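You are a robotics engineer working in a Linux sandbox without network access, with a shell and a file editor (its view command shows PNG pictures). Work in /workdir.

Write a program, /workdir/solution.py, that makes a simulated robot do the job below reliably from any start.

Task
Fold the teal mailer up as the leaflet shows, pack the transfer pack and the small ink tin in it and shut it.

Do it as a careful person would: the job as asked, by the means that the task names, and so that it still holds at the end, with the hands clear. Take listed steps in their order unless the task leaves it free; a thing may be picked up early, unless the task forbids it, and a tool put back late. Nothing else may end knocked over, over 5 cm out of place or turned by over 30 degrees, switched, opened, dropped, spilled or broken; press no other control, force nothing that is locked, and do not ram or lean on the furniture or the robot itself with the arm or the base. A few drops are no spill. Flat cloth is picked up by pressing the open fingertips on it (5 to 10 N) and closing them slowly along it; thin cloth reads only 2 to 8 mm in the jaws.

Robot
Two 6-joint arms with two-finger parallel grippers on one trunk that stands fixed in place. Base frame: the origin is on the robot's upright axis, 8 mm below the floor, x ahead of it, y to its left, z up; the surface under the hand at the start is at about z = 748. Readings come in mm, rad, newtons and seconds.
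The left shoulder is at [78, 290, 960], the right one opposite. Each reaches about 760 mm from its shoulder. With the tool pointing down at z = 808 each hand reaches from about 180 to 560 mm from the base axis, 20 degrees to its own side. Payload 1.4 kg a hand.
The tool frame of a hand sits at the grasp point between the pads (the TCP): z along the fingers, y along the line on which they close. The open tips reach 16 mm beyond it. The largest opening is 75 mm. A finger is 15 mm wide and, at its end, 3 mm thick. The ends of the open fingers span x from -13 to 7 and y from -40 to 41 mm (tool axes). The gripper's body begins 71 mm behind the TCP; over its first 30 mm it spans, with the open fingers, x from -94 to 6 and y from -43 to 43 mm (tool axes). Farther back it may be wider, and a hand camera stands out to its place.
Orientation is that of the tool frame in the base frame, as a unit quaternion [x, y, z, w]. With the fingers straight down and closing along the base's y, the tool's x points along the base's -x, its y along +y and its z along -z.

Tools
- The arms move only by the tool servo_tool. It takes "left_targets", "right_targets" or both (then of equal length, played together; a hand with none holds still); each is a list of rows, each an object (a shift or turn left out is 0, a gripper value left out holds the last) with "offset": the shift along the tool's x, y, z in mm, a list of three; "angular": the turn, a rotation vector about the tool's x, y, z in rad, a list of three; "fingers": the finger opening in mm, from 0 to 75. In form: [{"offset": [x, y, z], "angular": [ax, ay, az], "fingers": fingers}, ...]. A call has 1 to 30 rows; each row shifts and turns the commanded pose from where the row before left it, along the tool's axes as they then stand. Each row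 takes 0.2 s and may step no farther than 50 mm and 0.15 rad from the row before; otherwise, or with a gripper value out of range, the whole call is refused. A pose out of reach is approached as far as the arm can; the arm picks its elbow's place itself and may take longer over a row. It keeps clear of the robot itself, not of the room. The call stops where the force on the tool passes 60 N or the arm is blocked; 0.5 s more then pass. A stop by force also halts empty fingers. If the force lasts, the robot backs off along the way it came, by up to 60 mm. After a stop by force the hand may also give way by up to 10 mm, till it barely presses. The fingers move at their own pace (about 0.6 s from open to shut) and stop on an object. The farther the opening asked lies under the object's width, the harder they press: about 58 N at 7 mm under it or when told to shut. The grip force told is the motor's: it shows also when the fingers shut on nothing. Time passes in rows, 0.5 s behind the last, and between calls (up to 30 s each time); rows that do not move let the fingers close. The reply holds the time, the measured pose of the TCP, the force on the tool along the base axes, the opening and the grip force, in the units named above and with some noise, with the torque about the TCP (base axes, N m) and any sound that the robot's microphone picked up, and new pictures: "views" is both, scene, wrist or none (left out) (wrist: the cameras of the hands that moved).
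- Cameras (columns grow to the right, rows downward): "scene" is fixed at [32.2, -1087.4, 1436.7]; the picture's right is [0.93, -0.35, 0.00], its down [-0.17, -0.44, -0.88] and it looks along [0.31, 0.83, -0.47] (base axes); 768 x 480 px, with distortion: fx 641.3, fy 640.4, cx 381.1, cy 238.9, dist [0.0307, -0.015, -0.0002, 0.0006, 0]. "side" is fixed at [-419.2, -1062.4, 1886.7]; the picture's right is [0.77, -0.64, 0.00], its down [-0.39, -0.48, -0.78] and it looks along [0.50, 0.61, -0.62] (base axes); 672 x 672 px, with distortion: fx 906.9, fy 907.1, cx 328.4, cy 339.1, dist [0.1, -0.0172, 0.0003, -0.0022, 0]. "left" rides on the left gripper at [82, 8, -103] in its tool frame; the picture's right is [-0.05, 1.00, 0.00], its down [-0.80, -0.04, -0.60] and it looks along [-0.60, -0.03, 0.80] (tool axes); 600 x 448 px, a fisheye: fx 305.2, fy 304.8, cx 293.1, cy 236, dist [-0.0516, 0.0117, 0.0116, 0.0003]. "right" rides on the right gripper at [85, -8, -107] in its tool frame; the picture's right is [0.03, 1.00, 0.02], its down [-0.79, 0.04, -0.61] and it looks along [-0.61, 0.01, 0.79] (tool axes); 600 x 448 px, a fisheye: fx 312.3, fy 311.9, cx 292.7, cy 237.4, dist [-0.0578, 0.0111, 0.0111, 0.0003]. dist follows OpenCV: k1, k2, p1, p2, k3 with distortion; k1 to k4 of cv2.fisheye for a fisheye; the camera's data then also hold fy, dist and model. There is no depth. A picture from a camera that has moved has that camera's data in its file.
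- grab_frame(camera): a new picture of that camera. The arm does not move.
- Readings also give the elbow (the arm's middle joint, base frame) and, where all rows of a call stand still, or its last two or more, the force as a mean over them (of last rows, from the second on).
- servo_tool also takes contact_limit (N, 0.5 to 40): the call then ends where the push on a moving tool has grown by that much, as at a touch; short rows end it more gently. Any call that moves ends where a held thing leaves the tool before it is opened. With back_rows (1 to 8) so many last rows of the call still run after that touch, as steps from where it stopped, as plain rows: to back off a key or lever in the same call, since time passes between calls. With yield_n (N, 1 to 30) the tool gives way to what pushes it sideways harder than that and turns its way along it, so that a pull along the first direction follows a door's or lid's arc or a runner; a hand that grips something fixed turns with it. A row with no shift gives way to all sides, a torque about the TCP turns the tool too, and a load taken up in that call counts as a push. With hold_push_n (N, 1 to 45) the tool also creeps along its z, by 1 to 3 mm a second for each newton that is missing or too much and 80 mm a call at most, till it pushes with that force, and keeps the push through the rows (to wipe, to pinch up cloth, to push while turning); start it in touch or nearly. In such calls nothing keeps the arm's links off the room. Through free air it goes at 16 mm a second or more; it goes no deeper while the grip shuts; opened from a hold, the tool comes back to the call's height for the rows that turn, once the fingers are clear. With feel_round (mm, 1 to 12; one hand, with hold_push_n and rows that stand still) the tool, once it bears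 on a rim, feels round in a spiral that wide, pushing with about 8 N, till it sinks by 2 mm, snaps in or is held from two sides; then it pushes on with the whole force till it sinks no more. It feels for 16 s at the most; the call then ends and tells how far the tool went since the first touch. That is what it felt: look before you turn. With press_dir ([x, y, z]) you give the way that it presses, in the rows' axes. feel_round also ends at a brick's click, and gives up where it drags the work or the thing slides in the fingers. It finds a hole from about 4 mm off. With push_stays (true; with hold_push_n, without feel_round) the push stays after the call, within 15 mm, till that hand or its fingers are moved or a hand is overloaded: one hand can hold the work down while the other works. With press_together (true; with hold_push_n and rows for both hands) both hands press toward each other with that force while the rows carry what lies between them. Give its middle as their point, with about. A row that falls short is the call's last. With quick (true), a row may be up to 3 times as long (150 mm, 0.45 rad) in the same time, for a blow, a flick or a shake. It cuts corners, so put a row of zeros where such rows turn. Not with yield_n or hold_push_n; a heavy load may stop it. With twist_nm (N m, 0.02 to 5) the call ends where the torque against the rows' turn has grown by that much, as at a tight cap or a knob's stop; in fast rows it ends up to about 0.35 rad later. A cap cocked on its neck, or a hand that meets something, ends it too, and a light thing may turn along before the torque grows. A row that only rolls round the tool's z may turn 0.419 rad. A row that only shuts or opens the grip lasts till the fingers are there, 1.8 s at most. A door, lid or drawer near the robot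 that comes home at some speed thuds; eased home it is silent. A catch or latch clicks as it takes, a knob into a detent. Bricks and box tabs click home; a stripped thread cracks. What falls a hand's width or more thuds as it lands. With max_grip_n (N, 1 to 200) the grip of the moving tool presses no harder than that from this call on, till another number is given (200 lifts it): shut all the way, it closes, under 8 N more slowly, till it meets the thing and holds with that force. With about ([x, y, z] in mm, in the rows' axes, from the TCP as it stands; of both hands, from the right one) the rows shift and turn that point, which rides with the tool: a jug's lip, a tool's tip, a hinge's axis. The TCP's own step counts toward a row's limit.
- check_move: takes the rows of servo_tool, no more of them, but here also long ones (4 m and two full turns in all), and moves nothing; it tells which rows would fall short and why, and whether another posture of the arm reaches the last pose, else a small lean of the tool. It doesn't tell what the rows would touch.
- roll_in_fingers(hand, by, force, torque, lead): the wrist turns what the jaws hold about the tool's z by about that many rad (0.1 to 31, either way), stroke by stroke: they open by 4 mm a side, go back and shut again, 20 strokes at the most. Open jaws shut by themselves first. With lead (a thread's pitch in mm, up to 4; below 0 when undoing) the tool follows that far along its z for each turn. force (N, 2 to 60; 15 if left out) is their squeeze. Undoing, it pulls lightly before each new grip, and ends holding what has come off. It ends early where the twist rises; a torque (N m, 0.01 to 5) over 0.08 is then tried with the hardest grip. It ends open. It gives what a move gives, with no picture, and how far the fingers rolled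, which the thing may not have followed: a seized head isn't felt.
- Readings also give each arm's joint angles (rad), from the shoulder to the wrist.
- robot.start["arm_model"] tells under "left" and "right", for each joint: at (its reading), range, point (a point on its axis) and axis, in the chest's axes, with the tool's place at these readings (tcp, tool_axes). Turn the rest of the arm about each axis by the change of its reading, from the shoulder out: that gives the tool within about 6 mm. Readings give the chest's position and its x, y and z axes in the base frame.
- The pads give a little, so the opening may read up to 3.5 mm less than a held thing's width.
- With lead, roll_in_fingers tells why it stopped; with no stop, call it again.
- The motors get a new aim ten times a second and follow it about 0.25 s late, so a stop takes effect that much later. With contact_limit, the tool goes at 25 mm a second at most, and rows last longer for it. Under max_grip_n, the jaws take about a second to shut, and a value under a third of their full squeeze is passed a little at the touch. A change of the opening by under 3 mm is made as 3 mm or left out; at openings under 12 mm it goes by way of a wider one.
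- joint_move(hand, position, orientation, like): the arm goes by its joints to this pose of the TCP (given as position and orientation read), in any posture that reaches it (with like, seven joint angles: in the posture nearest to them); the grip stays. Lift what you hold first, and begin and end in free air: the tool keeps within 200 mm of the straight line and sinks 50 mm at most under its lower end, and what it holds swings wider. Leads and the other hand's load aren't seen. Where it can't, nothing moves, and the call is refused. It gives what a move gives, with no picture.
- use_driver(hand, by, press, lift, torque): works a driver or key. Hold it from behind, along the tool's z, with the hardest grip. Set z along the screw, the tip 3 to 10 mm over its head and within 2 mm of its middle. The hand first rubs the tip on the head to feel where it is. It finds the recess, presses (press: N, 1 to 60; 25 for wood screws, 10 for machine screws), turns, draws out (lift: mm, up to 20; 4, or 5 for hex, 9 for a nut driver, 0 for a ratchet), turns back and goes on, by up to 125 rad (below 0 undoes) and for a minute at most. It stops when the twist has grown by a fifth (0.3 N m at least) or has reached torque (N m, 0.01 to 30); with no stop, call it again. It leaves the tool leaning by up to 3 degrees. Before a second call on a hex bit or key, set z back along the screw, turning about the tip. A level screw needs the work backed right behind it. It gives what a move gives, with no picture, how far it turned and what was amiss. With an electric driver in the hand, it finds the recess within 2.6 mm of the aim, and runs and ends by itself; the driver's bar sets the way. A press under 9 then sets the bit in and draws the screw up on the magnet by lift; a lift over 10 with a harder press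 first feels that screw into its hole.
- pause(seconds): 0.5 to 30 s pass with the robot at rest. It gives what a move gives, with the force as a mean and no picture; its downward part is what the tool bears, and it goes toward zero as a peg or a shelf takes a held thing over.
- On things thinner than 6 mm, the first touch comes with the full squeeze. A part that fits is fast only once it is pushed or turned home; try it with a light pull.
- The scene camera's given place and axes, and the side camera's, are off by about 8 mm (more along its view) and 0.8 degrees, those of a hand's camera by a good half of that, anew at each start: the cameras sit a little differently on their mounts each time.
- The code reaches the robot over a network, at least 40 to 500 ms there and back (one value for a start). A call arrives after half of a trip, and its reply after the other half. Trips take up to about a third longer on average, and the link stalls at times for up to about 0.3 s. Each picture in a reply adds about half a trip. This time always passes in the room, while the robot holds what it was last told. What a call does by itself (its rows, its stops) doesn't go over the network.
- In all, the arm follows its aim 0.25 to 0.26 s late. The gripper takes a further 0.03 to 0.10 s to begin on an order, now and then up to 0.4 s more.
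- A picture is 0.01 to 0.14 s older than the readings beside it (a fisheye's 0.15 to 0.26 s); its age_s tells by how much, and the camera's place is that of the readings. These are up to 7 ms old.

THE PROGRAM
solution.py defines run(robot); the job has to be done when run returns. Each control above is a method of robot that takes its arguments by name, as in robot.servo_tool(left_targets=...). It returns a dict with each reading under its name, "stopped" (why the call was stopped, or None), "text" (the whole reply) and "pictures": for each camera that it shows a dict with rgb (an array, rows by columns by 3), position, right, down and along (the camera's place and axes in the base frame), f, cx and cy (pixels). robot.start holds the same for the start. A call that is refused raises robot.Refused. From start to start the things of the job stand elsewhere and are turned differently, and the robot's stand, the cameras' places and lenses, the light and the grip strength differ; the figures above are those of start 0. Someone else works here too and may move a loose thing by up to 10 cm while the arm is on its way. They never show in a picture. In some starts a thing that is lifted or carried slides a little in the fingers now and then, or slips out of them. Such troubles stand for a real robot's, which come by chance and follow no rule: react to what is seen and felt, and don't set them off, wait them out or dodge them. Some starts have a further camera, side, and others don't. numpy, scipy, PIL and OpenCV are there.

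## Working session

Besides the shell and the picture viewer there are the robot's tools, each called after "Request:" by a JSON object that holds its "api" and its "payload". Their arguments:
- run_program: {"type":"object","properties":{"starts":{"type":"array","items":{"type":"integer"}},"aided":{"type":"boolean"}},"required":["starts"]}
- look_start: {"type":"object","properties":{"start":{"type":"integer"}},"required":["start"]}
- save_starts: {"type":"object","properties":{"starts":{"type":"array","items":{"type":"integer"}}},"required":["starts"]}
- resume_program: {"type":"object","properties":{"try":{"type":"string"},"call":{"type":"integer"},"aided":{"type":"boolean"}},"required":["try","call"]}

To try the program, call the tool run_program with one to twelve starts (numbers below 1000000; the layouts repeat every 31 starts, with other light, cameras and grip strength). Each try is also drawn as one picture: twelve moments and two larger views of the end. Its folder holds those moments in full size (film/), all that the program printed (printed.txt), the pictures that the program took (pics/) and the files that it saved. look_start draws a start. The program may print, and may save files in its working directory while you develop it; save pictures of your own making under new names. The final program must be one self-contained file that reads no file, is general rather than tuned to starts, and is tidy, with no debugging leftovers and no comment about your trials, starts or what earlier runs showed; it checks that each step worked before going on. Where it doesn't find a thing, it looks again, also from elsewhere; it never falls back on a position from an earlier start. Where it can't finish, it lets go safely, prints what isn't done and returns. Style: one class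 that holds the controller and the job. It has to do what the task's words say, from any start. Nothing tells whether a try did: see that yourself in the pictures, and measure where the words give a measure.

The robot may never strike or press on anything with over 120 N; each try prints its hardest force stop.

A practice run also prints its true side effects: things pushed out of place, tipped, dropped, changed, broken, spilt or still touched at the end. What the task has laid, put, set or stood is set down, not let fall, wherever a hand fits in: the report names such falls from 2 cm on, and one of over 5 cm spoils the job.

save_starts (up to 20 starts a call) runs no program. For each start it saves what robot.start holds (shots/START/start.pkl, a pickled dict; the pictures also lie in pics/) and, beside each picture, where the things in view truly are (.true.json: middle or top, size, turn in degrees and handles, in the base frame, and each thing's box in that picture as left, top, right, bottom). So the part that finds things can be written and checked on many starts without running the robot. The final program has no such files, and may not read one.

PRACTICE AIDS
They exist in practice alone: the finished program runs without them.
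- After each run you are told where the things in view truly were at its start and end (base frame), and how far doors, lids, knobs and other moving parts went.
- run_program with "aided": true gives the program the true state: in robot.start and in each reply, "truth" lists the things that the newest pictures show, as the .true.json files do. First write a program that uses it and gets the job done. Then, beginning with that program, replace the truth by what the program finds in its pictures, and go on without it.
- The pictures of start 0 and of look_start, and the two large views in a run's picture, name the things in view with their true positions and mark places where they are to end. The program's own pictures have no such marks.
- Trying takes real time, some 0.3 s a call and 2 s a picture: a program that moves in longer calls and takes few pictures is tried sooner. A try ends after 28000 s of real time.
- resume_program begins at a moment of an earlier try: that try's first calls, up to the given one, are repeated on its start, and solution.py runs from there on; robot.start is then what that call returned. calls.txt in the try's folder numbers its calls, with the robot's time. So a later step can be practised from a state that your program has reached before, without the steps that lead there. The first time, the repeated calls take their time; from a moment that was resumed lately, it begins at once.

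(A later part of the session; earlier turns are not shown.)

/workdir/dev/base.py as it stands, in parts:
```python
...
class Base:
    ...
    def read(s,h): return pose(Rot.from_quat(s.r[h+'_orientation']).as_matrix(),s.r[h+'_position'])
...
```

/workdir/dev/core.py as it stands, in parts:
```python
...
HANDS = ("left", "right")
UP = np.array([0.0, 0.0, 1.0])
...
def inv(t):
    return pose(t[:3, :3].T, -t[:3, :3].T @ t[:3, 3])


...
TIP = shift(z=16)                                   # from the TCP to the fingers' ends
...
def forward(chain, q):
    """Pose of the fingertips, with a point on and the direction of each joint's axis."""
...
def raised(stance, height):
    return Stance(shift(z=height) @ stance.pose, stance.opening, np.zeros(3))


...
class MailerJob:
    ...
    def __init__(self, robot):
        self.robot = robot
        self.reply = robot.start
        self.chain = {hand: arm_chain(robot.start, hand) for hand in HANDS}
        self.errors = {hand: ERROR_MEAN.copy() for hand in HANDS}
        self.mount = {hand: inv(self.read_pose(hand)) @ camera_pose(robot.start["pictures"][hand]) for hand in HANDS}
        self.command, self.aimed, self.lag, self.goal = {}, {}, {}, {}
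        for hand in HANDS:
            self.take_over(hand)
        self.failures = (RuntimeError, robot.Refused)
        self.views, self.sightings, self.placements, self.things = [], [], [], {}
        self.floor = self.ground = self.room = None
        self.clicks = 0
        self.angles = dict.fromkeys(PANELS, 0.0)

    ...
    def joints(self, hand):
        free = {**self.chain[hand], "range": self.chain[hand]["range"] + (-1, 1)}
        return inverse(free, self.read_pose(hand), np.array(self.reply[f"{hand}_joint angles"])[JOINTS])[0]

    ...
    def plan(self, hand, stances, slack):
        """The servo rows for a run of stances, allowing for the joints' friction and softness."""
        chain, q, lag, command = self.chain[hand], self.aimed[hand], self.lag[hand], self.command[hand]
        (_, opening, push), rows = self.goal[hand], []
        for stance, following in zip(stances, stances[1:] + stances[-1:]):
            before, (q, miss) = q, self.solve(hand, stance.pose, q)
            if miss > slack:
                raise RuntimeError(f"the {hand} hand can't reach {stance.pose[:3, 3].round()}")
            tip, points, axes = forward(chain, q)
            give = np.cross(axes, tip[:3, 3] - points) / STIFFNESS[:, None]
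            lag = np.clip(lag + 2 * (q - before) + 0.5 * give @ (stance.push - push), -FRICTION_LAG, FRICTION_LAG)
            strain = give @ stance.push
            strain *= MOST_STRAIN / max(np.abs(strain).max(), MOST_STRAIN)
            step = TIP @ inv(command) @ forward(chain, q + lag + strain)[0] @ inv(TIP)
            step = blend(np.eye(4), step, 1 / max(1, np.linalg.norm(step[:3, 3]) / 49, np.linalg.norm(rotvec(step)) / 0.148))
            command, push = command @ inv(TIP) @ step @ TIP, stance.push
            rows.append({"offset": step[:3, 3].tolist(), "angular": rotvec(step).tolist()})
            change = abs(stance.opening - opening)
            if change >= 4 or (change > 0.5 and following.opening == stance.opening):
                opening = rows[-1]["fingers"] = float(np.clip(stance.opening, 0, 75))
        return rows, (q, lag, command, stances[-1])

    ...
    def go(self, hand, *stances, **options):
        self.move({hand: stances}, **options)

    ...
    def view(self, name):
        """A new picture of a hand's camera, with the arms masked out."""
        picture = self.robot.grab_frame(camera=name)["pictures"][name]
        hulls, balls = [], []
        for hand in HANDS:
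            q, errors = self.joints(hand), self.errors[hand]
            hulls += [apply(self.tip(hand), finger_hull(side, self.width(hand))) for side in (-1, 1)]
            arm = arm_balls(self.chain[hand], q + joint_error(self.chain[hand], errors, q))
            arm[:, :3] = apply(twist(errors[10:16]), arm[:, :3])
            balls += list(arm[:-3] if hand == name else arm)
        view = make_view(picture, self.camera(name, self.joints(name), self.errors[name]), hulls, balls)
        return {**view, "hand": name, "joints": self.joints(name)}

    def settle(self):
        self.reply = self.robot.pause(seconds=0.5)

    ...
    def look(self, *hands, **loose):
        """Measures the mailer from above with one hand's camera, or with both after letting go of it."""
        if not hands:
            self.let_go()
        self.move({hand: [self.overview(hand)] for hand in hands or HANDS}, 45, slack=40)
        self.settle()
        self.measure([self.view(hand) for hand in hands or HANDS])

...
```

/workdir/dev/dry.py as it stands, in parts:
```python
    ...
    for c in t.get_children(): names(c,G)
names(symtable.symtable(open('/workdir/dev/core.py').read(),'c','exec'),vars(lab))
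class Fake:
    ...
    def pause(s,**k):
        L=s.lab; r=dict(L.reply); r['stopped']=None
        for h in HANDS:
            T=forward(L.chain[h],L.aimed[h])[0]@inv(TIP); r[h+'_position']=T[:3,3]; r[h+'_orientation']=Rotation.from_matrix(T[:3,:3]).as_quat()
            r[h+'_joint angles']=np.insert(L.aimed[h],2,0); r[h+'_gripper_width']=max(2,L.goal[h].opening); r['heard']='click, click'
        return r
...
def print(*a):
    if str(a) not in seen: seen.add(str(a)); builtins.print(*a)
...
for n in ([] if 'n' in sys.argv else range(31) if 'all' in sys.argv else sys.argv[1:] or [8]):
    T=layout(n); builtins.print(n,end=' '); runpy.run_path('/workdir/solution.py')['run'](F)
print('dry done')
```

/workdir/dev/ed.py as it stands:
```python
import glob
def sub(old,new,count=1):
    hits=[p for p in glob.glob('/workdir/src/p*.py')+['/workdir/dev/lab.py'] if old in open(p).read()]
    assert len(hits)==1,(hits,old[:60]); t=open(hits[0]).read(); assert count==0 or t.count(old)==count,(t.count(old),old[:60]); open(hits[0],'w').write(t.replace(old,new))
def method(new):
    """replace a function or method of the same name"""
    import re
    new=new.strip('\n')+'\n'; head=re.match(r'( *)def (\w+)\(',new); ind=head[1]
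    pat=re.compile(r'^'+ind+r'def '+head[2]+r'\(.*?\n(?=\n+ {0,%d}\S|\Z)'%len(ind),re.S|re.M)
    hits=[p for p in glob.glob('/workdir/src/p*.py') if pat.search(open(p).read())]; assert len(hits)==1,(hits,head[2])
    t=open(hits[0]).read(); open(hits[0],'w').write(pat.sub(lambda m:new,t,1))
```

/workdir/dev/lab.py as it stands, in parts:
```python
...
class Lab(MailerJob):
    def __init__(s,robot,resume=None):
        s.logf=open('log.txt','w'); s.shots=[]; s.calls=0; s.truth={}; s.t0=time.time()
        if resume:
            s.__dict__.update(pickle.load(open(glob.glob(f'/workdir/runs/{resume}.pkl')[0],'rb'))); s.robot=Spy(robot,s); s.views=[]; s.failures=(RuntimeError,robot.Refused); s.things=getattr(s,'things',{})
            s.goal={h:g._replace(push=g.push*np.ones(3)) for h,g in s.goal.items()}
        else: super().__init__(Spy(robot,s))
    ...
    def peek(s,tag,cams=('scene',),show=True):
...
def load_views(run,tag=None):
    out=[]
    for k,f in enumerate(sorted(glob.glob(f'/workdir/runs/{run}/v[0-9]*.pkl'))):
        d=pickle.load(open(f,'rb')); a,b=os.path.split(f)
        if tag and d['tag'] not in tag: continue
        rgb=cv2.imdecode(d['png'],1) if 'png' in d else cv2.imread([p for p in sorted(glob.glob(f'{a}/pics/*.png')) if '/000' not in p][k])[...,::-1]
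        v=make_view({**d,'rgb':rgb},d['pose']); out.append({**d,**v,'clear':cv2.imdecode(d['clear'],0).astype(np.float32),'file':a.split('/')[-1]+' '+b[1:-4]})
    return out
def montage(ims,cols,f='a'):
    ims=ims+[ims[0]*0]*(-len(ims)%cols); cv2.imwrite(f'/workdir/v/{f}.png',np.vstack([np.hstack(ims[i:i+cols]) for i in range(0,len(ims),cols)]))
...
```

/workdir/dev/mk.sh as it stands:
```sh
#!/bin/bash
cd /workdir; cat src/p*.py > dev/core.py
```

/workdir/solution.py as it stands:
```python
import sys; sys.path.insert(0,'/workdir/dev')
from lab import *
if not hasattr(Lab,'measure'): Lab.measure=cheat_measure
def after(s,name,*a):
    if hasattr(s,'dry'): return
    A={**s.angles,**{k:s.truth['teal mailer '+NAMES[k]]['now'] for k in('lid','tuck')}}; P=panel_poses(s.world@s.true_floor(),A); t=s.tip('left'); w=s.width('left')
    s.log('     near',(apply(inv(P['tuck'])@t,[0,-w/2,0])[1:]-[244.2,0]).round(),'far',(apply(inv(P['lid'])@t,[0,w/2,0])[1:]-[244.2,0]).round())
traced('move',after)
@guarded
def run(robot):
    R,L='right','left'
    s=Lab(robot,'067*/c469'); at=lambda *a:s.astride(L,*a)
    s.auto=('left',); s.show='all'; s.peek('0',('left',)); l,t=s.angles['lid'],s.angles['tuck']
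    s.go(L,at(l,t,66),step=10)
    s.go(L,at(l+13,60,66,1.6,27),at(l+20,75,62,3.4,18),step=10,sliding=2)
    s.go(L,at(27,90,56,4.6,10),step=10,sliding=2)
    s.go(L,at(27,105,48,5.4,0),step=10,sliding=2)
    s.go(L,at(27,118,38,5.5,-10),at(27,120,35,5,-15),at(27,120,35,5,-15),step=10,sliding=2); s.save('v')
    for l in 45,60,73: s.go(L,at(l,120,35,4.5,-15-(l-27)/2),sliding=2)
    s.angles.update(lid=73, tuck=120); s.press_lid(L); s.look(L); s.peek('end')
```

Request:
{"api": "resume_program", "payload": {"try": "067_start5", "call": 469, "aided": true}}

```text
start 5: the program ran to its end; ended at 862 s after 24 calls; force stops 0; side effects: order box flap is still touched; order box right side is still touched; picture: runs/068_start5/film.png
truly, at the start (base frame, mm): teal mailer middle [382.0, 22.0, 749.0], turned -63.0 degrees; transfer pack middle [348.0, 388.0, 756.0], turned -78.0 degrees; teal mailer inside top [386.0, 23.0, 751.0], turned -63.0 degrees; small ink tin middle [290.0, -232.0, 757.0], turned 47.0 degrees; teal mailer right front ear middle [358.0, -133.0, 749.0], turned to -0.0 degrees (shut 90.0, open 0.0); teal mailer front wall middle [300.0, -20.0, 749.0], turned to 0.0 degrees (shut 90.0, open 0.0); teal mailer left back ear middle [407.0, 177.0, 749.0], turned to 0.0 degrees (shut 90.0, open 0.0); teal mailer left inner wall middle [290.0, 204.0, 749.0], turned to 0.0 degrees (shut 90.0, open 0.0); teal mailer left wall top middle [306.0, 173.0, 749.0], turned to 0.0 degrees (shut 90.0, open 0.0); teal mailer left outer wall middle [322.0, 142.0, 749.0], turned to 0.0 degrees (shut 90.0, open 0.0); teal mailer right outer wall middle [443.0, -99.0, 749.0], turned to 0.0 degrees (shut 90.0, open 0.0); teal mailer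 left lid wing middle [496.0, 208.0, 749.0], turned to 0.0 degrees (shut 90.0, open 0.0); teal mailer right wall top middle [459.0, -130.0, 749.0], turned to 0.0 degrees (shut 90.0, open 0.0); teal mailer right inner wall middle [474.0, -161.0, 749.0], turned to 0.0 degrees (shut 90.0, open 0.0); teal mailer left front ear middle [243.0, 94.0, 749.0], turned to -0.0 degrees (shut 90.0, open 0.0); teal mailer right back ear middle [522.0, -51.0, 749.0], turned to 0.0 degrees (shut 90.0, open 0.0)
truly, at the end (base frame, mm): teal mailer middle [348.0, 13.0, 753.0], turned -49.0 degrees; transfer pack middle [325.0, 34.0, 764.0], turned -52.0 degrees; teal mailer inside top [351.0, 15.0, 754.0], turned -49.0 degrees; small ink tin middle [387.0, -35.0, 762.0], turned 156.0 degrees; teal mailer right front ear middle [388.0, -86.0, 780.0], turned to 90.3 degrees (shut 90.0, open 0.0); teal mailer right wall top middle [414.0, -64.0, 812.0], turned to 86.3 degrees (shut 90.0, open 0.0); teal mailer tuck flap middle [424.0, 69.0, 960.0], turned to 0.7 degrees (shut 90.0, open 0.0); teal mailer right outer wall middle [416.0, -66.0, 781.0], turned to 90.4 degrees (shut 90.0, open 0.0); teal mailer right inner wall middle [411.0, -60.0, 782.0], turned to 93.0 degrees (shut 90.0, open 0.0); teal mailer left lid wing middle [333.0, 113.0, 883.0], turned to 95.0 degrees (shut 90.0, open 0.0); teal mailer lid middle [409.0, 60.0, 874.0], turned to -9.0 degrees (shut 90.0, open 0.0); teal mailer right back ear middle [441.0, -40.0, 781.0], turned to 90.9 degrees (shut 90.0, open 0.0); teal mailer front wall middle [302.0, -28.0, 784.0], turned to 89.5 degrees (shut 90.0, open 0.0); teal mailer right lid wing middle [452.0, -25.0, 877.0], turned to 89.1 degrees (shut 90.0, open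 0.0); teal mailer left wall top middle [284.0, 87.0, 819.0], turned to 87.1 degrees (shut 90.0, open 0.0); teal mailer back wall middle [396.0, 53.0, 784.0], turned to 87.3 degrees (shut 90.0, open 0.0)
truly, parts that move: teal mailer right front ear turns from 90 (shut) to 0 (open) degrees: -0 at the start, -0 to 90.4 on the way, 90.3 at the end; teal mailer front wall turns from 90 (shut) to 0 (open) degrees: 0 at the start, 0 to 89.5 on the way, 89.5 at the end; teal mailer left back ear turns from 90 (shut) to 0 (open) degrees: 0 at the start, 0 to 91.5 on the way, 89.5 at the end; teal mailer left inner wall turns from 90 (shut) to 0 (open) degrees: 0 at the start, 0 to 111.6 on the way, 91.8 at the end; teal mailer left wall top turns from 90 (shut) to 0 (open) degrees: 0 at the start, 0 to 98.2 on the way, 87.1 at the end; teal mailer left outer wall turns from 90 (shut) to 0 (open) degrees: 0 at the start, 0 to 90.4 on the way, 89.6 at the end; teal mailer right outer wall turns from 90 (shut) to 0 (open) degrees: 0 at the start, 0 to 90.4 on the way, 90.4 at the end; teal mailer left lid wing turns from 90 (shut) to 0 (open) degrees: 0 at the start, 0 to 106.8 on the way, 95 at the end
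```

```bash
cd /workdir && ./L 1 | sed -E 's/ r\[.*//'
```

```text
068_start5
0 | B=90 F=89 tuck=45 Lt=88 Lw=95 Rbe=90 Rfe=90 Ro=90 Rt=87 Ri=93 Rw=88 | box[0 0 0] l[25 53 223] e[-1 -2 -5] f[1 -3 0] w66
1 g | lid=-7 | box[0 0 0] l[20 69 203] e[-2 -4 -5] f[3 -8 -2] w66
 near [44 14] far [20 -25]
2 g | lid=6 | box[0 0 0] l[27 20 166] e[5 2 -14] f[-1 3 -1] w62
 near [37 50] far [-16 -1]
3 g | lid=12 | box[0 0 0] l[27 14 150] e[4 11 -11] f[-1 3 1] w55
 near [24 53] far [-28 -1]
4 g | tuck=41 | box[0 0 0] l[26 21 145] e[4 17 -6] f[0 -2 0] w48
 near [10 54] far [-35 -1]
5 g | tuck=31 | box[0 0 0] l[23 23 151] e[1 19 6] f[2 0 10] w39 g30
 near [-0 45] far [-27 -1]
SAVED v call 480 clock 843.0 real 22
6 g | lid=33 tuck=26 Li=92 | box[0 0 0] l[24 -7 134] e[2 11 11] f[1 1 7] w39 g30
 near [-1 43] far [-27 -1]
7 g | lid=48 Lfe=90 | box[0 0 0] l[24 -22 113] e[2 9 13] f[5 -4 9] w39 g30
 near [-2 42] far [-28 -2]
8 g | lid=68 tuck=21 | box[0 0 0] l[24 -31 88] e[1 6 10] f[6 -6 12] w39 g29
 near [-7 34] far [-31 -8]
9 g | lid=62 tuck=-19 | box[0 -1 0] yaw1 l[22 -58 113] e[0 3 -3] f[0 1 -2] w50
 near [18 34] far [-13 -2]
10 g | B=87 lid=-8 tuck=-0 | box[-15 -45 4] yaw37 tilt2 l[124 -12 189] e[-26 8 14] f[2 -3 4] w11 g42
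 near [5 -9] far [6 -19]
run 492 Lbe=90 Lo=90 | box[-15 -45] yaw37 
end | | box[0 0 4] tilt2 l[68 94 190] e[-25 -7 15] f[2 -1 4] w11 g41
```

View /workdir/v/m.png

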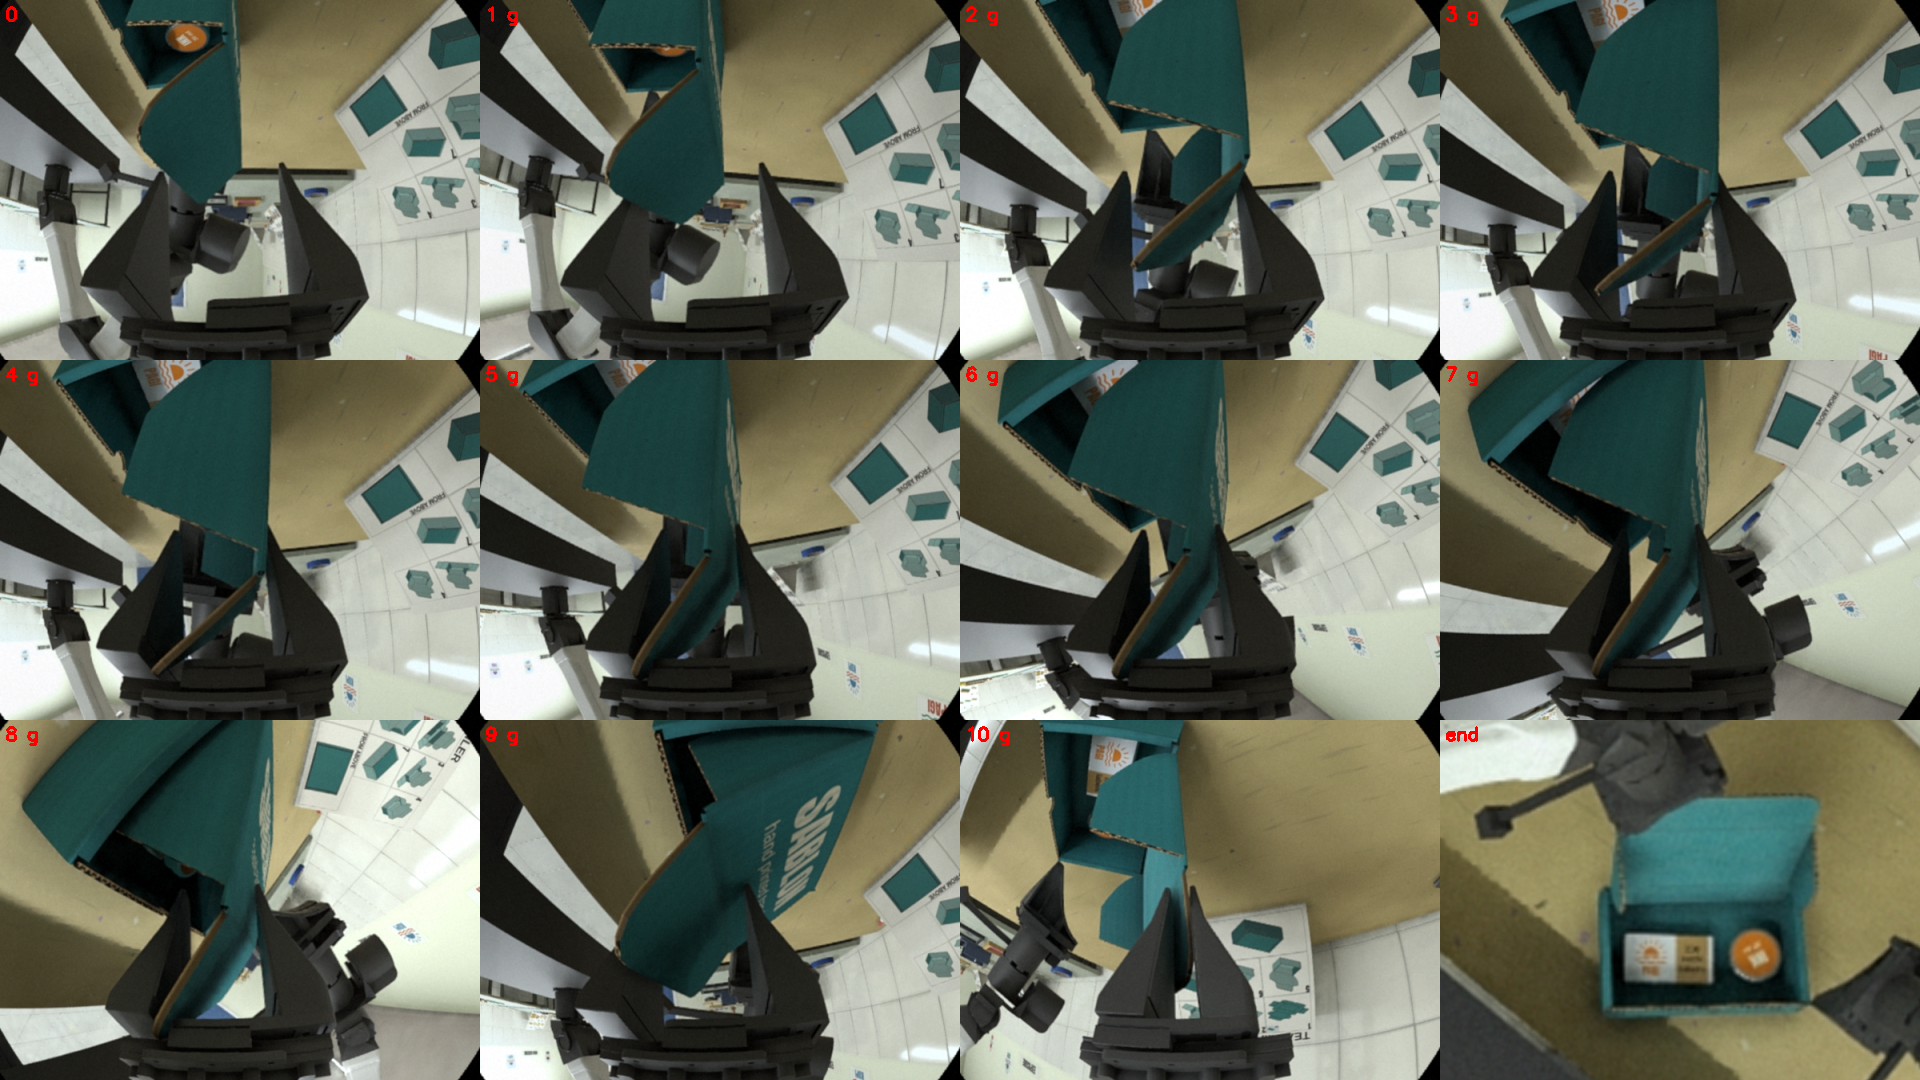

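```bash
cd /workdir && cat > /tmp/e.py <<'EOF'
import sys; sys.path.insert(0,'/workdir/dev')
from ed import *
sub("forward(chain, q + lag + strain)[0] @ inv(TIP)","forward(chain, q + lag + strain + self.droop[hand])[0] @ inv(TIP)")
sub("""        self.command, self.aimed, self.lag, self.goal = {}, {}, {}, {}
""","""        self.droop = {hand: np.zeros(6) for hand in HANDS}
        self.command, self.aimed, self.lag, self.goal = {}, {}, {}, {}
""")
sub("""        hulls, balls = [], []
""","""        self.droop[name] += 0.2 * np.clip(self.aimed[name] - self.joints(name), -0.015, 0.015)
        hulls, balls = [], []
""")
sub('''"""A new picture of a hand's camera, with the arms masked out."""''','''"""A new picture of the camera of a hand that rests in free air, with the arms masked out."""''')
sub("s.things=getattr(s,'things',{})","s.things=getattr(s,'things',{}); s.droop=getattr(s,'droop',{h:np.zeros(6) for h in HANDS})")
EOF
python3 /tmp/e.py; python3 - <<'EOF'
t=open('/workdir/solution.py').read()
t=t.replace("    s.auto=('left',); s.show='all';","    s.go(L,raised(s.goal[L],25)); s.settle(); s.measure([s.view(L),s.view(L),s.view(L)])\n    s.auto=('left',); s.show=(1,2,3,4,5,7,8);").replace("s.look(L); s.peek('end')","s.auto=None; s.robot.pause(seconds=10); s.peek('end',show=0)")
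open('/workdir/solution.py','w').write(t)
EOF
python3 dev/dry.py 5 2>&1 | grep -v card | cut -c1-200
```

```text
dry done
```

Request:
{"api": "resume_program", "payload": {"try": "067_start5", "call": 469, "aided": true}}

```text
start 5: the program ran to its end; ended at 871 s after 26 calls; force stops 0; side effects: order box lid is still touched; order box right roll is still touched; picture: runs/069_start5/film.png
truly, at the start (base frame, mm): teal mailer middle [382.0, 22.0, 749.0], turned -63.0 degrees; transfer pack middle [348.0, 388.0, 756.0], turned -78.0 degrees; teal mailer inside top [386.0, 23.0, 751.0], turned -63.0 degrees; small ink tin middle [290.0, -232.0, 757.0], turned 47.0 degrees; teal mailer right front ear middle [358.0, -133.0, 749.0], turned to -0.0 degrees (shut 90.0, open 0.0); teal mailer front wall middle [300.0, -20.0, 749.0], turned to 0.0 degrees (shut 90.0, open 0.0); teal mailer left back ear middle [407.0, 177.0, 749.0], turned to 0.0 degrees (shut 90.0, open 0.0); teal mailer left inner wall middle [290.0, 204.0, 749.0], turned to 0.0 degrees (shut 90.0, open 0.0); teal mailer left wall top middle [306.0, 173.0, 749.0], turned to 0.0 degrees (shut 90.0, open 0.0); teal mailer left outer wall middle [322.0, 142.0, 749.0], turned to 0.0 degrees (shut 90.0, open 0.0); teal mailer right outer wall middle [443.0, -99.0, 749.0], turned to 0.0 degrees (shut 90.0, open 0.0); teal mailer left lid wing middle [496.0, 208.0, 749.0], turned to 0.0 degrees (shut 90.0, open 0.0); teal mailer right wall top middle [459.0, -130.0, 749.0], turned to 0.0 degrees (shut 90.0, open 0.0); teal mailer right inner wall middle [474.0, -161.0, 749.0], turned to 0.0 degrees (shut 90.0, open 0.0); teal mailer left front ear middle [243.0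, 94.0, 749.0], turned to -0.0 degrees (shut 90.0, open 0.0); teal mailer right back ear middle [522.0, -51.0, 749.0], turned to 0.0 degrees (shut 90.0, open 0.0)
truly, at the end (base frame, mm): teal mailer middle [400.0, 0.0, 749.0], turned -88.0 degrees; transfer pack middle [393.0, 29.0, 759.0], turned -89.0 degrees; teal mailer inside top [404.0, 0.0, 751.0], turned -88.0 degrees; small ink tin middle [401.0, -59.0, 760.0], turned 120.0 degrees; teal mailer right lid wing middle [398.0, -92.0, 818.0], turned to 89.1 degrees (shut 90.0, open 0.0); teal mailer tuck flap middle [326.0, -2.0, 856.0], turned to 42.8 degrees (shut 90.0, open 0.0); teal mailer right wall top middle [403.0, -99.0, 812.0], turned to 86.7 degrees (shut 90.0, open 0.0); teal mailer right outer wall middle [404.0, -103.0, 781.0], turned to 90.4 degrees (shut 90.0, open 0.0); teal mailer lid middle [406.0, 1.0, 838.0], turned to 62.8 degrees (shut 90.0, open 0.0); teal mailer front wall middle [339.0, -2.0, 780.0], turned to 90.7 degrees (shut 90.0, open 0.0); teal mailer left lid wing middle [392.0, 90.0, 818.0], turned to 95.2 degrees (shut 90.0, open 0.0); teal mailer left wall top middle [396.0, 100.0, 812.0], turned to 87.4 degrees (shut 90.0, open 0.0); teal mailer left inner wall middle [397.0, 97.0, 782.0], turned to 92.0 degrees (shut 90.0, open 0.0); teal mailer left outer wall middle [396.0, 104.0, 781.0], turned to 89.6 degrees (shut 90.0, open 0.0); teal mailer back wall middle [461.0, 2.0, 781.0], turned to 91.2 degrees (shut 90.0, open 0.0); leaflet middle [794.0, -81.0, 880.0], turned -100.0 degrees
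truly, parts that move: teal mailer right front ear turns from 90 (shut) to 0 (open) degrees: -0 at the start, -0 to 90 on the way, 90 at the end; teal mailer front wall turns from 90 (shut) to 0 (open) degrees: 0 at the start, 0 to 91.2 on the way, 90.7 at the end; teal mailer left back ear turns from 90 (shut) to 0 (open) degrees: 0 at the start, 0 to 89.5 on the way, 89.5 at the end; teal mailer left inner wall turns from 90 (shut) to 0 (open) degrees: 0 at the start, 0 to 92 on the way, 92 at the end; teal mailer left wall top turns from 90 (shut) to 0 (open) degrees: 0 at the start, 0 to 87.6 on the way, 87.4 at the end; teal mailer left outer wall turns from 90 (shut) to 0 (open) degrees: 0 at the start, 0 to 89.6 on the way, 89.6 at the end; teal mailer right outer wall turns from 90 (shut) to 0 (open) degrees: 0 at the start, 0 to 90.4 on the way, 90.4 at the end; teal mailer left lid wing turns from 90 (shut) to 0 (open) degrees: 0 at the start, 0 to 95.3 on the way, 95.2 at the end
```

```bash
cd /workdir && ./L 1 | sed -E 's/ r\[.*//'
```

```text
069_start5
 near [76 -17] far [64 -24]
run 474 B=90 F=89 tuck=45 Lbe=90 Lfe=90 Lo=90 Lt=88 Li=92 Lw=95 Rbe=90 Rfe=90 Ro=90 Rt=87 Ri=93 Rw=88 | box[0 0] 
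0 | | box[0 0 0] l[25 53 248] e[-1 -2 -6] f[0 -2 0] w66
1 g | | box[0 0 0] l[22 71 206] e[0 -2 -3] f[1 -3 -2] w66
 near [33 -6] far [17 -46]
2 g | lid=27 tuck=60 | box[0 0 0] l[23 15 175] e[1 -3 -5] f[-1 1 3] w62 g1
 near [23 -5] far [-14 -37]
3 g | lid=36 tuck=72 | box[0 0 0] l[25 -3 157] e[2 -6 -4] f[-1 0 5] w56 g1
 near [20 -4] far [-22 -27]
4 g | tuck=85 | box[0 0 0] l[25 -6 147] e[2 -10 -4] f[1 -6 5] w48 g2
 near [19 -2] far [-28 -17]
5 g | lid=39 tuck=96 | box[0 0 0] l[25 -11 142] e[2 -15 -3] f[0 -4 5] w35 g2
 near [18 -1] far [-26 -7]
SAVED v call 485 clock 846.5 real 25
6 g | lid=57 | box[0 0 0] l[25 -31 116] e[2 -13 -7] f[0 -2 3] w35 g2
 near [18 -1] far [-25 -8]
7 g | lid=72 tuck=89 | box[0 0 0] l[24 -44 91] e[2 -13 -10] f[2 -6 5] w35 g1
 near [18 -1] far [-23 -8]
8 g | B=88 F=91 lid=76 tuck=86 | box[1 6 0] yaw-2 l[11 -45 81] e[-11 -7 2] f[2 -9 9] w36 g2
 near [24 -1] far [-16 -7]
9 g | B=91 lid=63 tuck=43 | box[1 6 0] yaw-2 l[20 -60 115] e[-1 2 0] f[-2 1 -1] w50
 near [45 -8] far [-4 -2]
end | | box[1 6 0] yaw-2 l[20 -60 115] e[-1 2 0] f[-2 1 -1] w50
```

View /workdir/v/m.png

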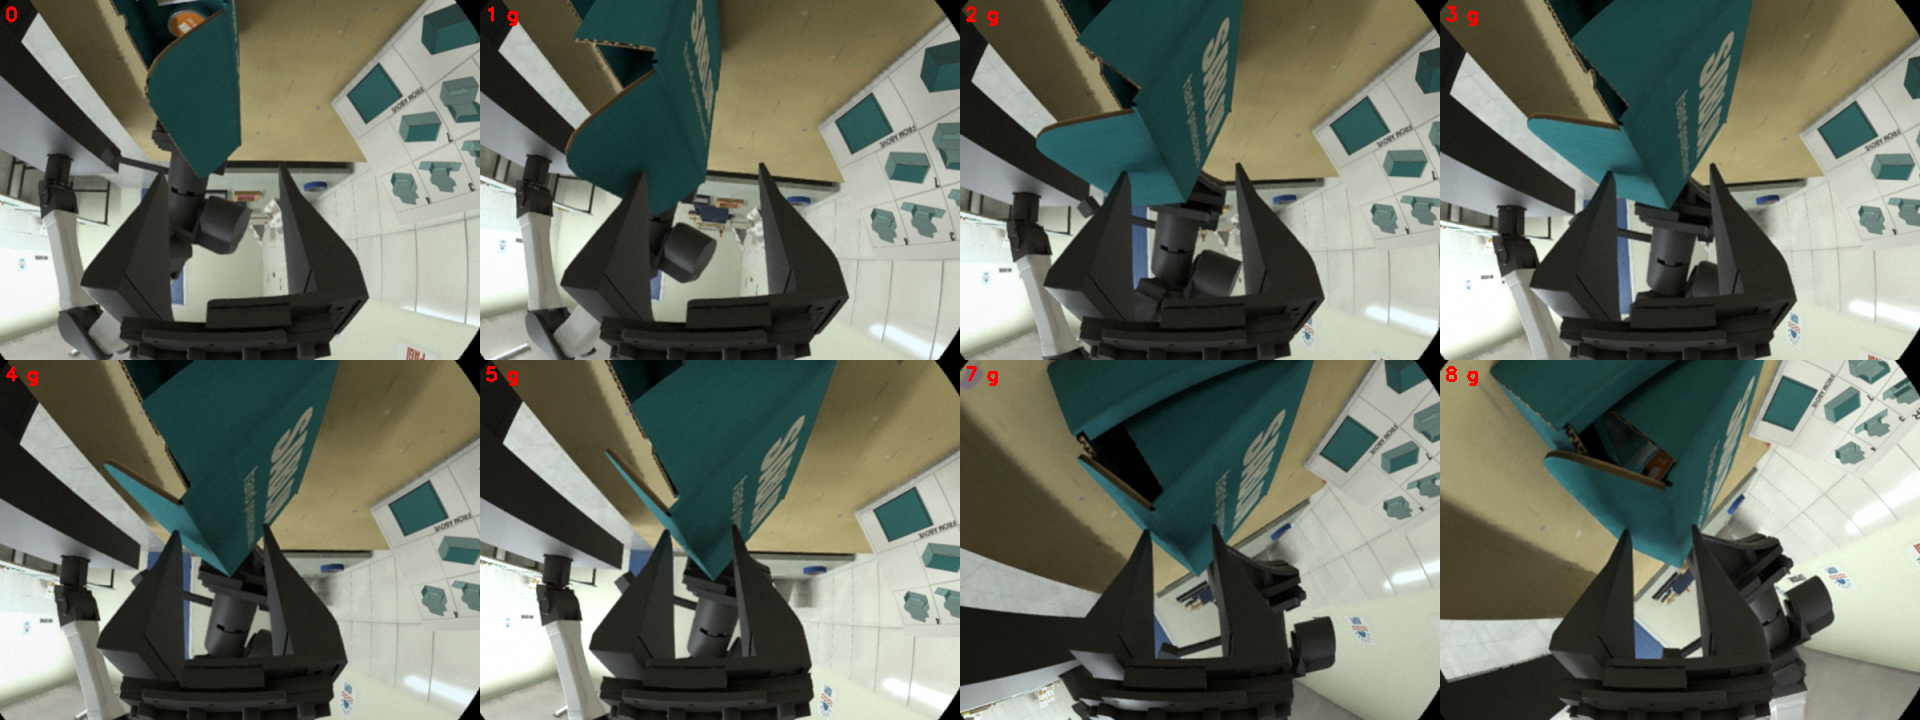

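```bash
cd /workdir
cat > /tmp/a.py <<'EOF'
import sys; sys.path.insert(0,'/workdir/dev')
from lab import *
V=load_views('065*',('look',))+load_views('067*',('look',))
print([v['file'][-9:].strip() for v in V])
pick=['147_right','162_right','196_left','205_left','235_right','279_right','294_right','307_right','320_right','343_right','413_right','444_left']
ims=[]
for p in pick:
    v=[v for v in V if v['file'].endswith(p)][0]; im=np.clip(v['rgb'][::-1,::-1,::-1],0,255).astype(np.uint8).copy(); im=cv2.resize(im,(450,336),interpolation=cv2.INTER_AREA); cv2.putText(im,p,(5,20),0,.6,(0,0,255),2); ims.append(im)
montage(ims,4)
EOF
python3 /tmp/a.py | cut -c1-100
```

```text
['108_left', '124_left', '125_right', '130_right', '146_left', '147_right', '152_right', '161_left',
```

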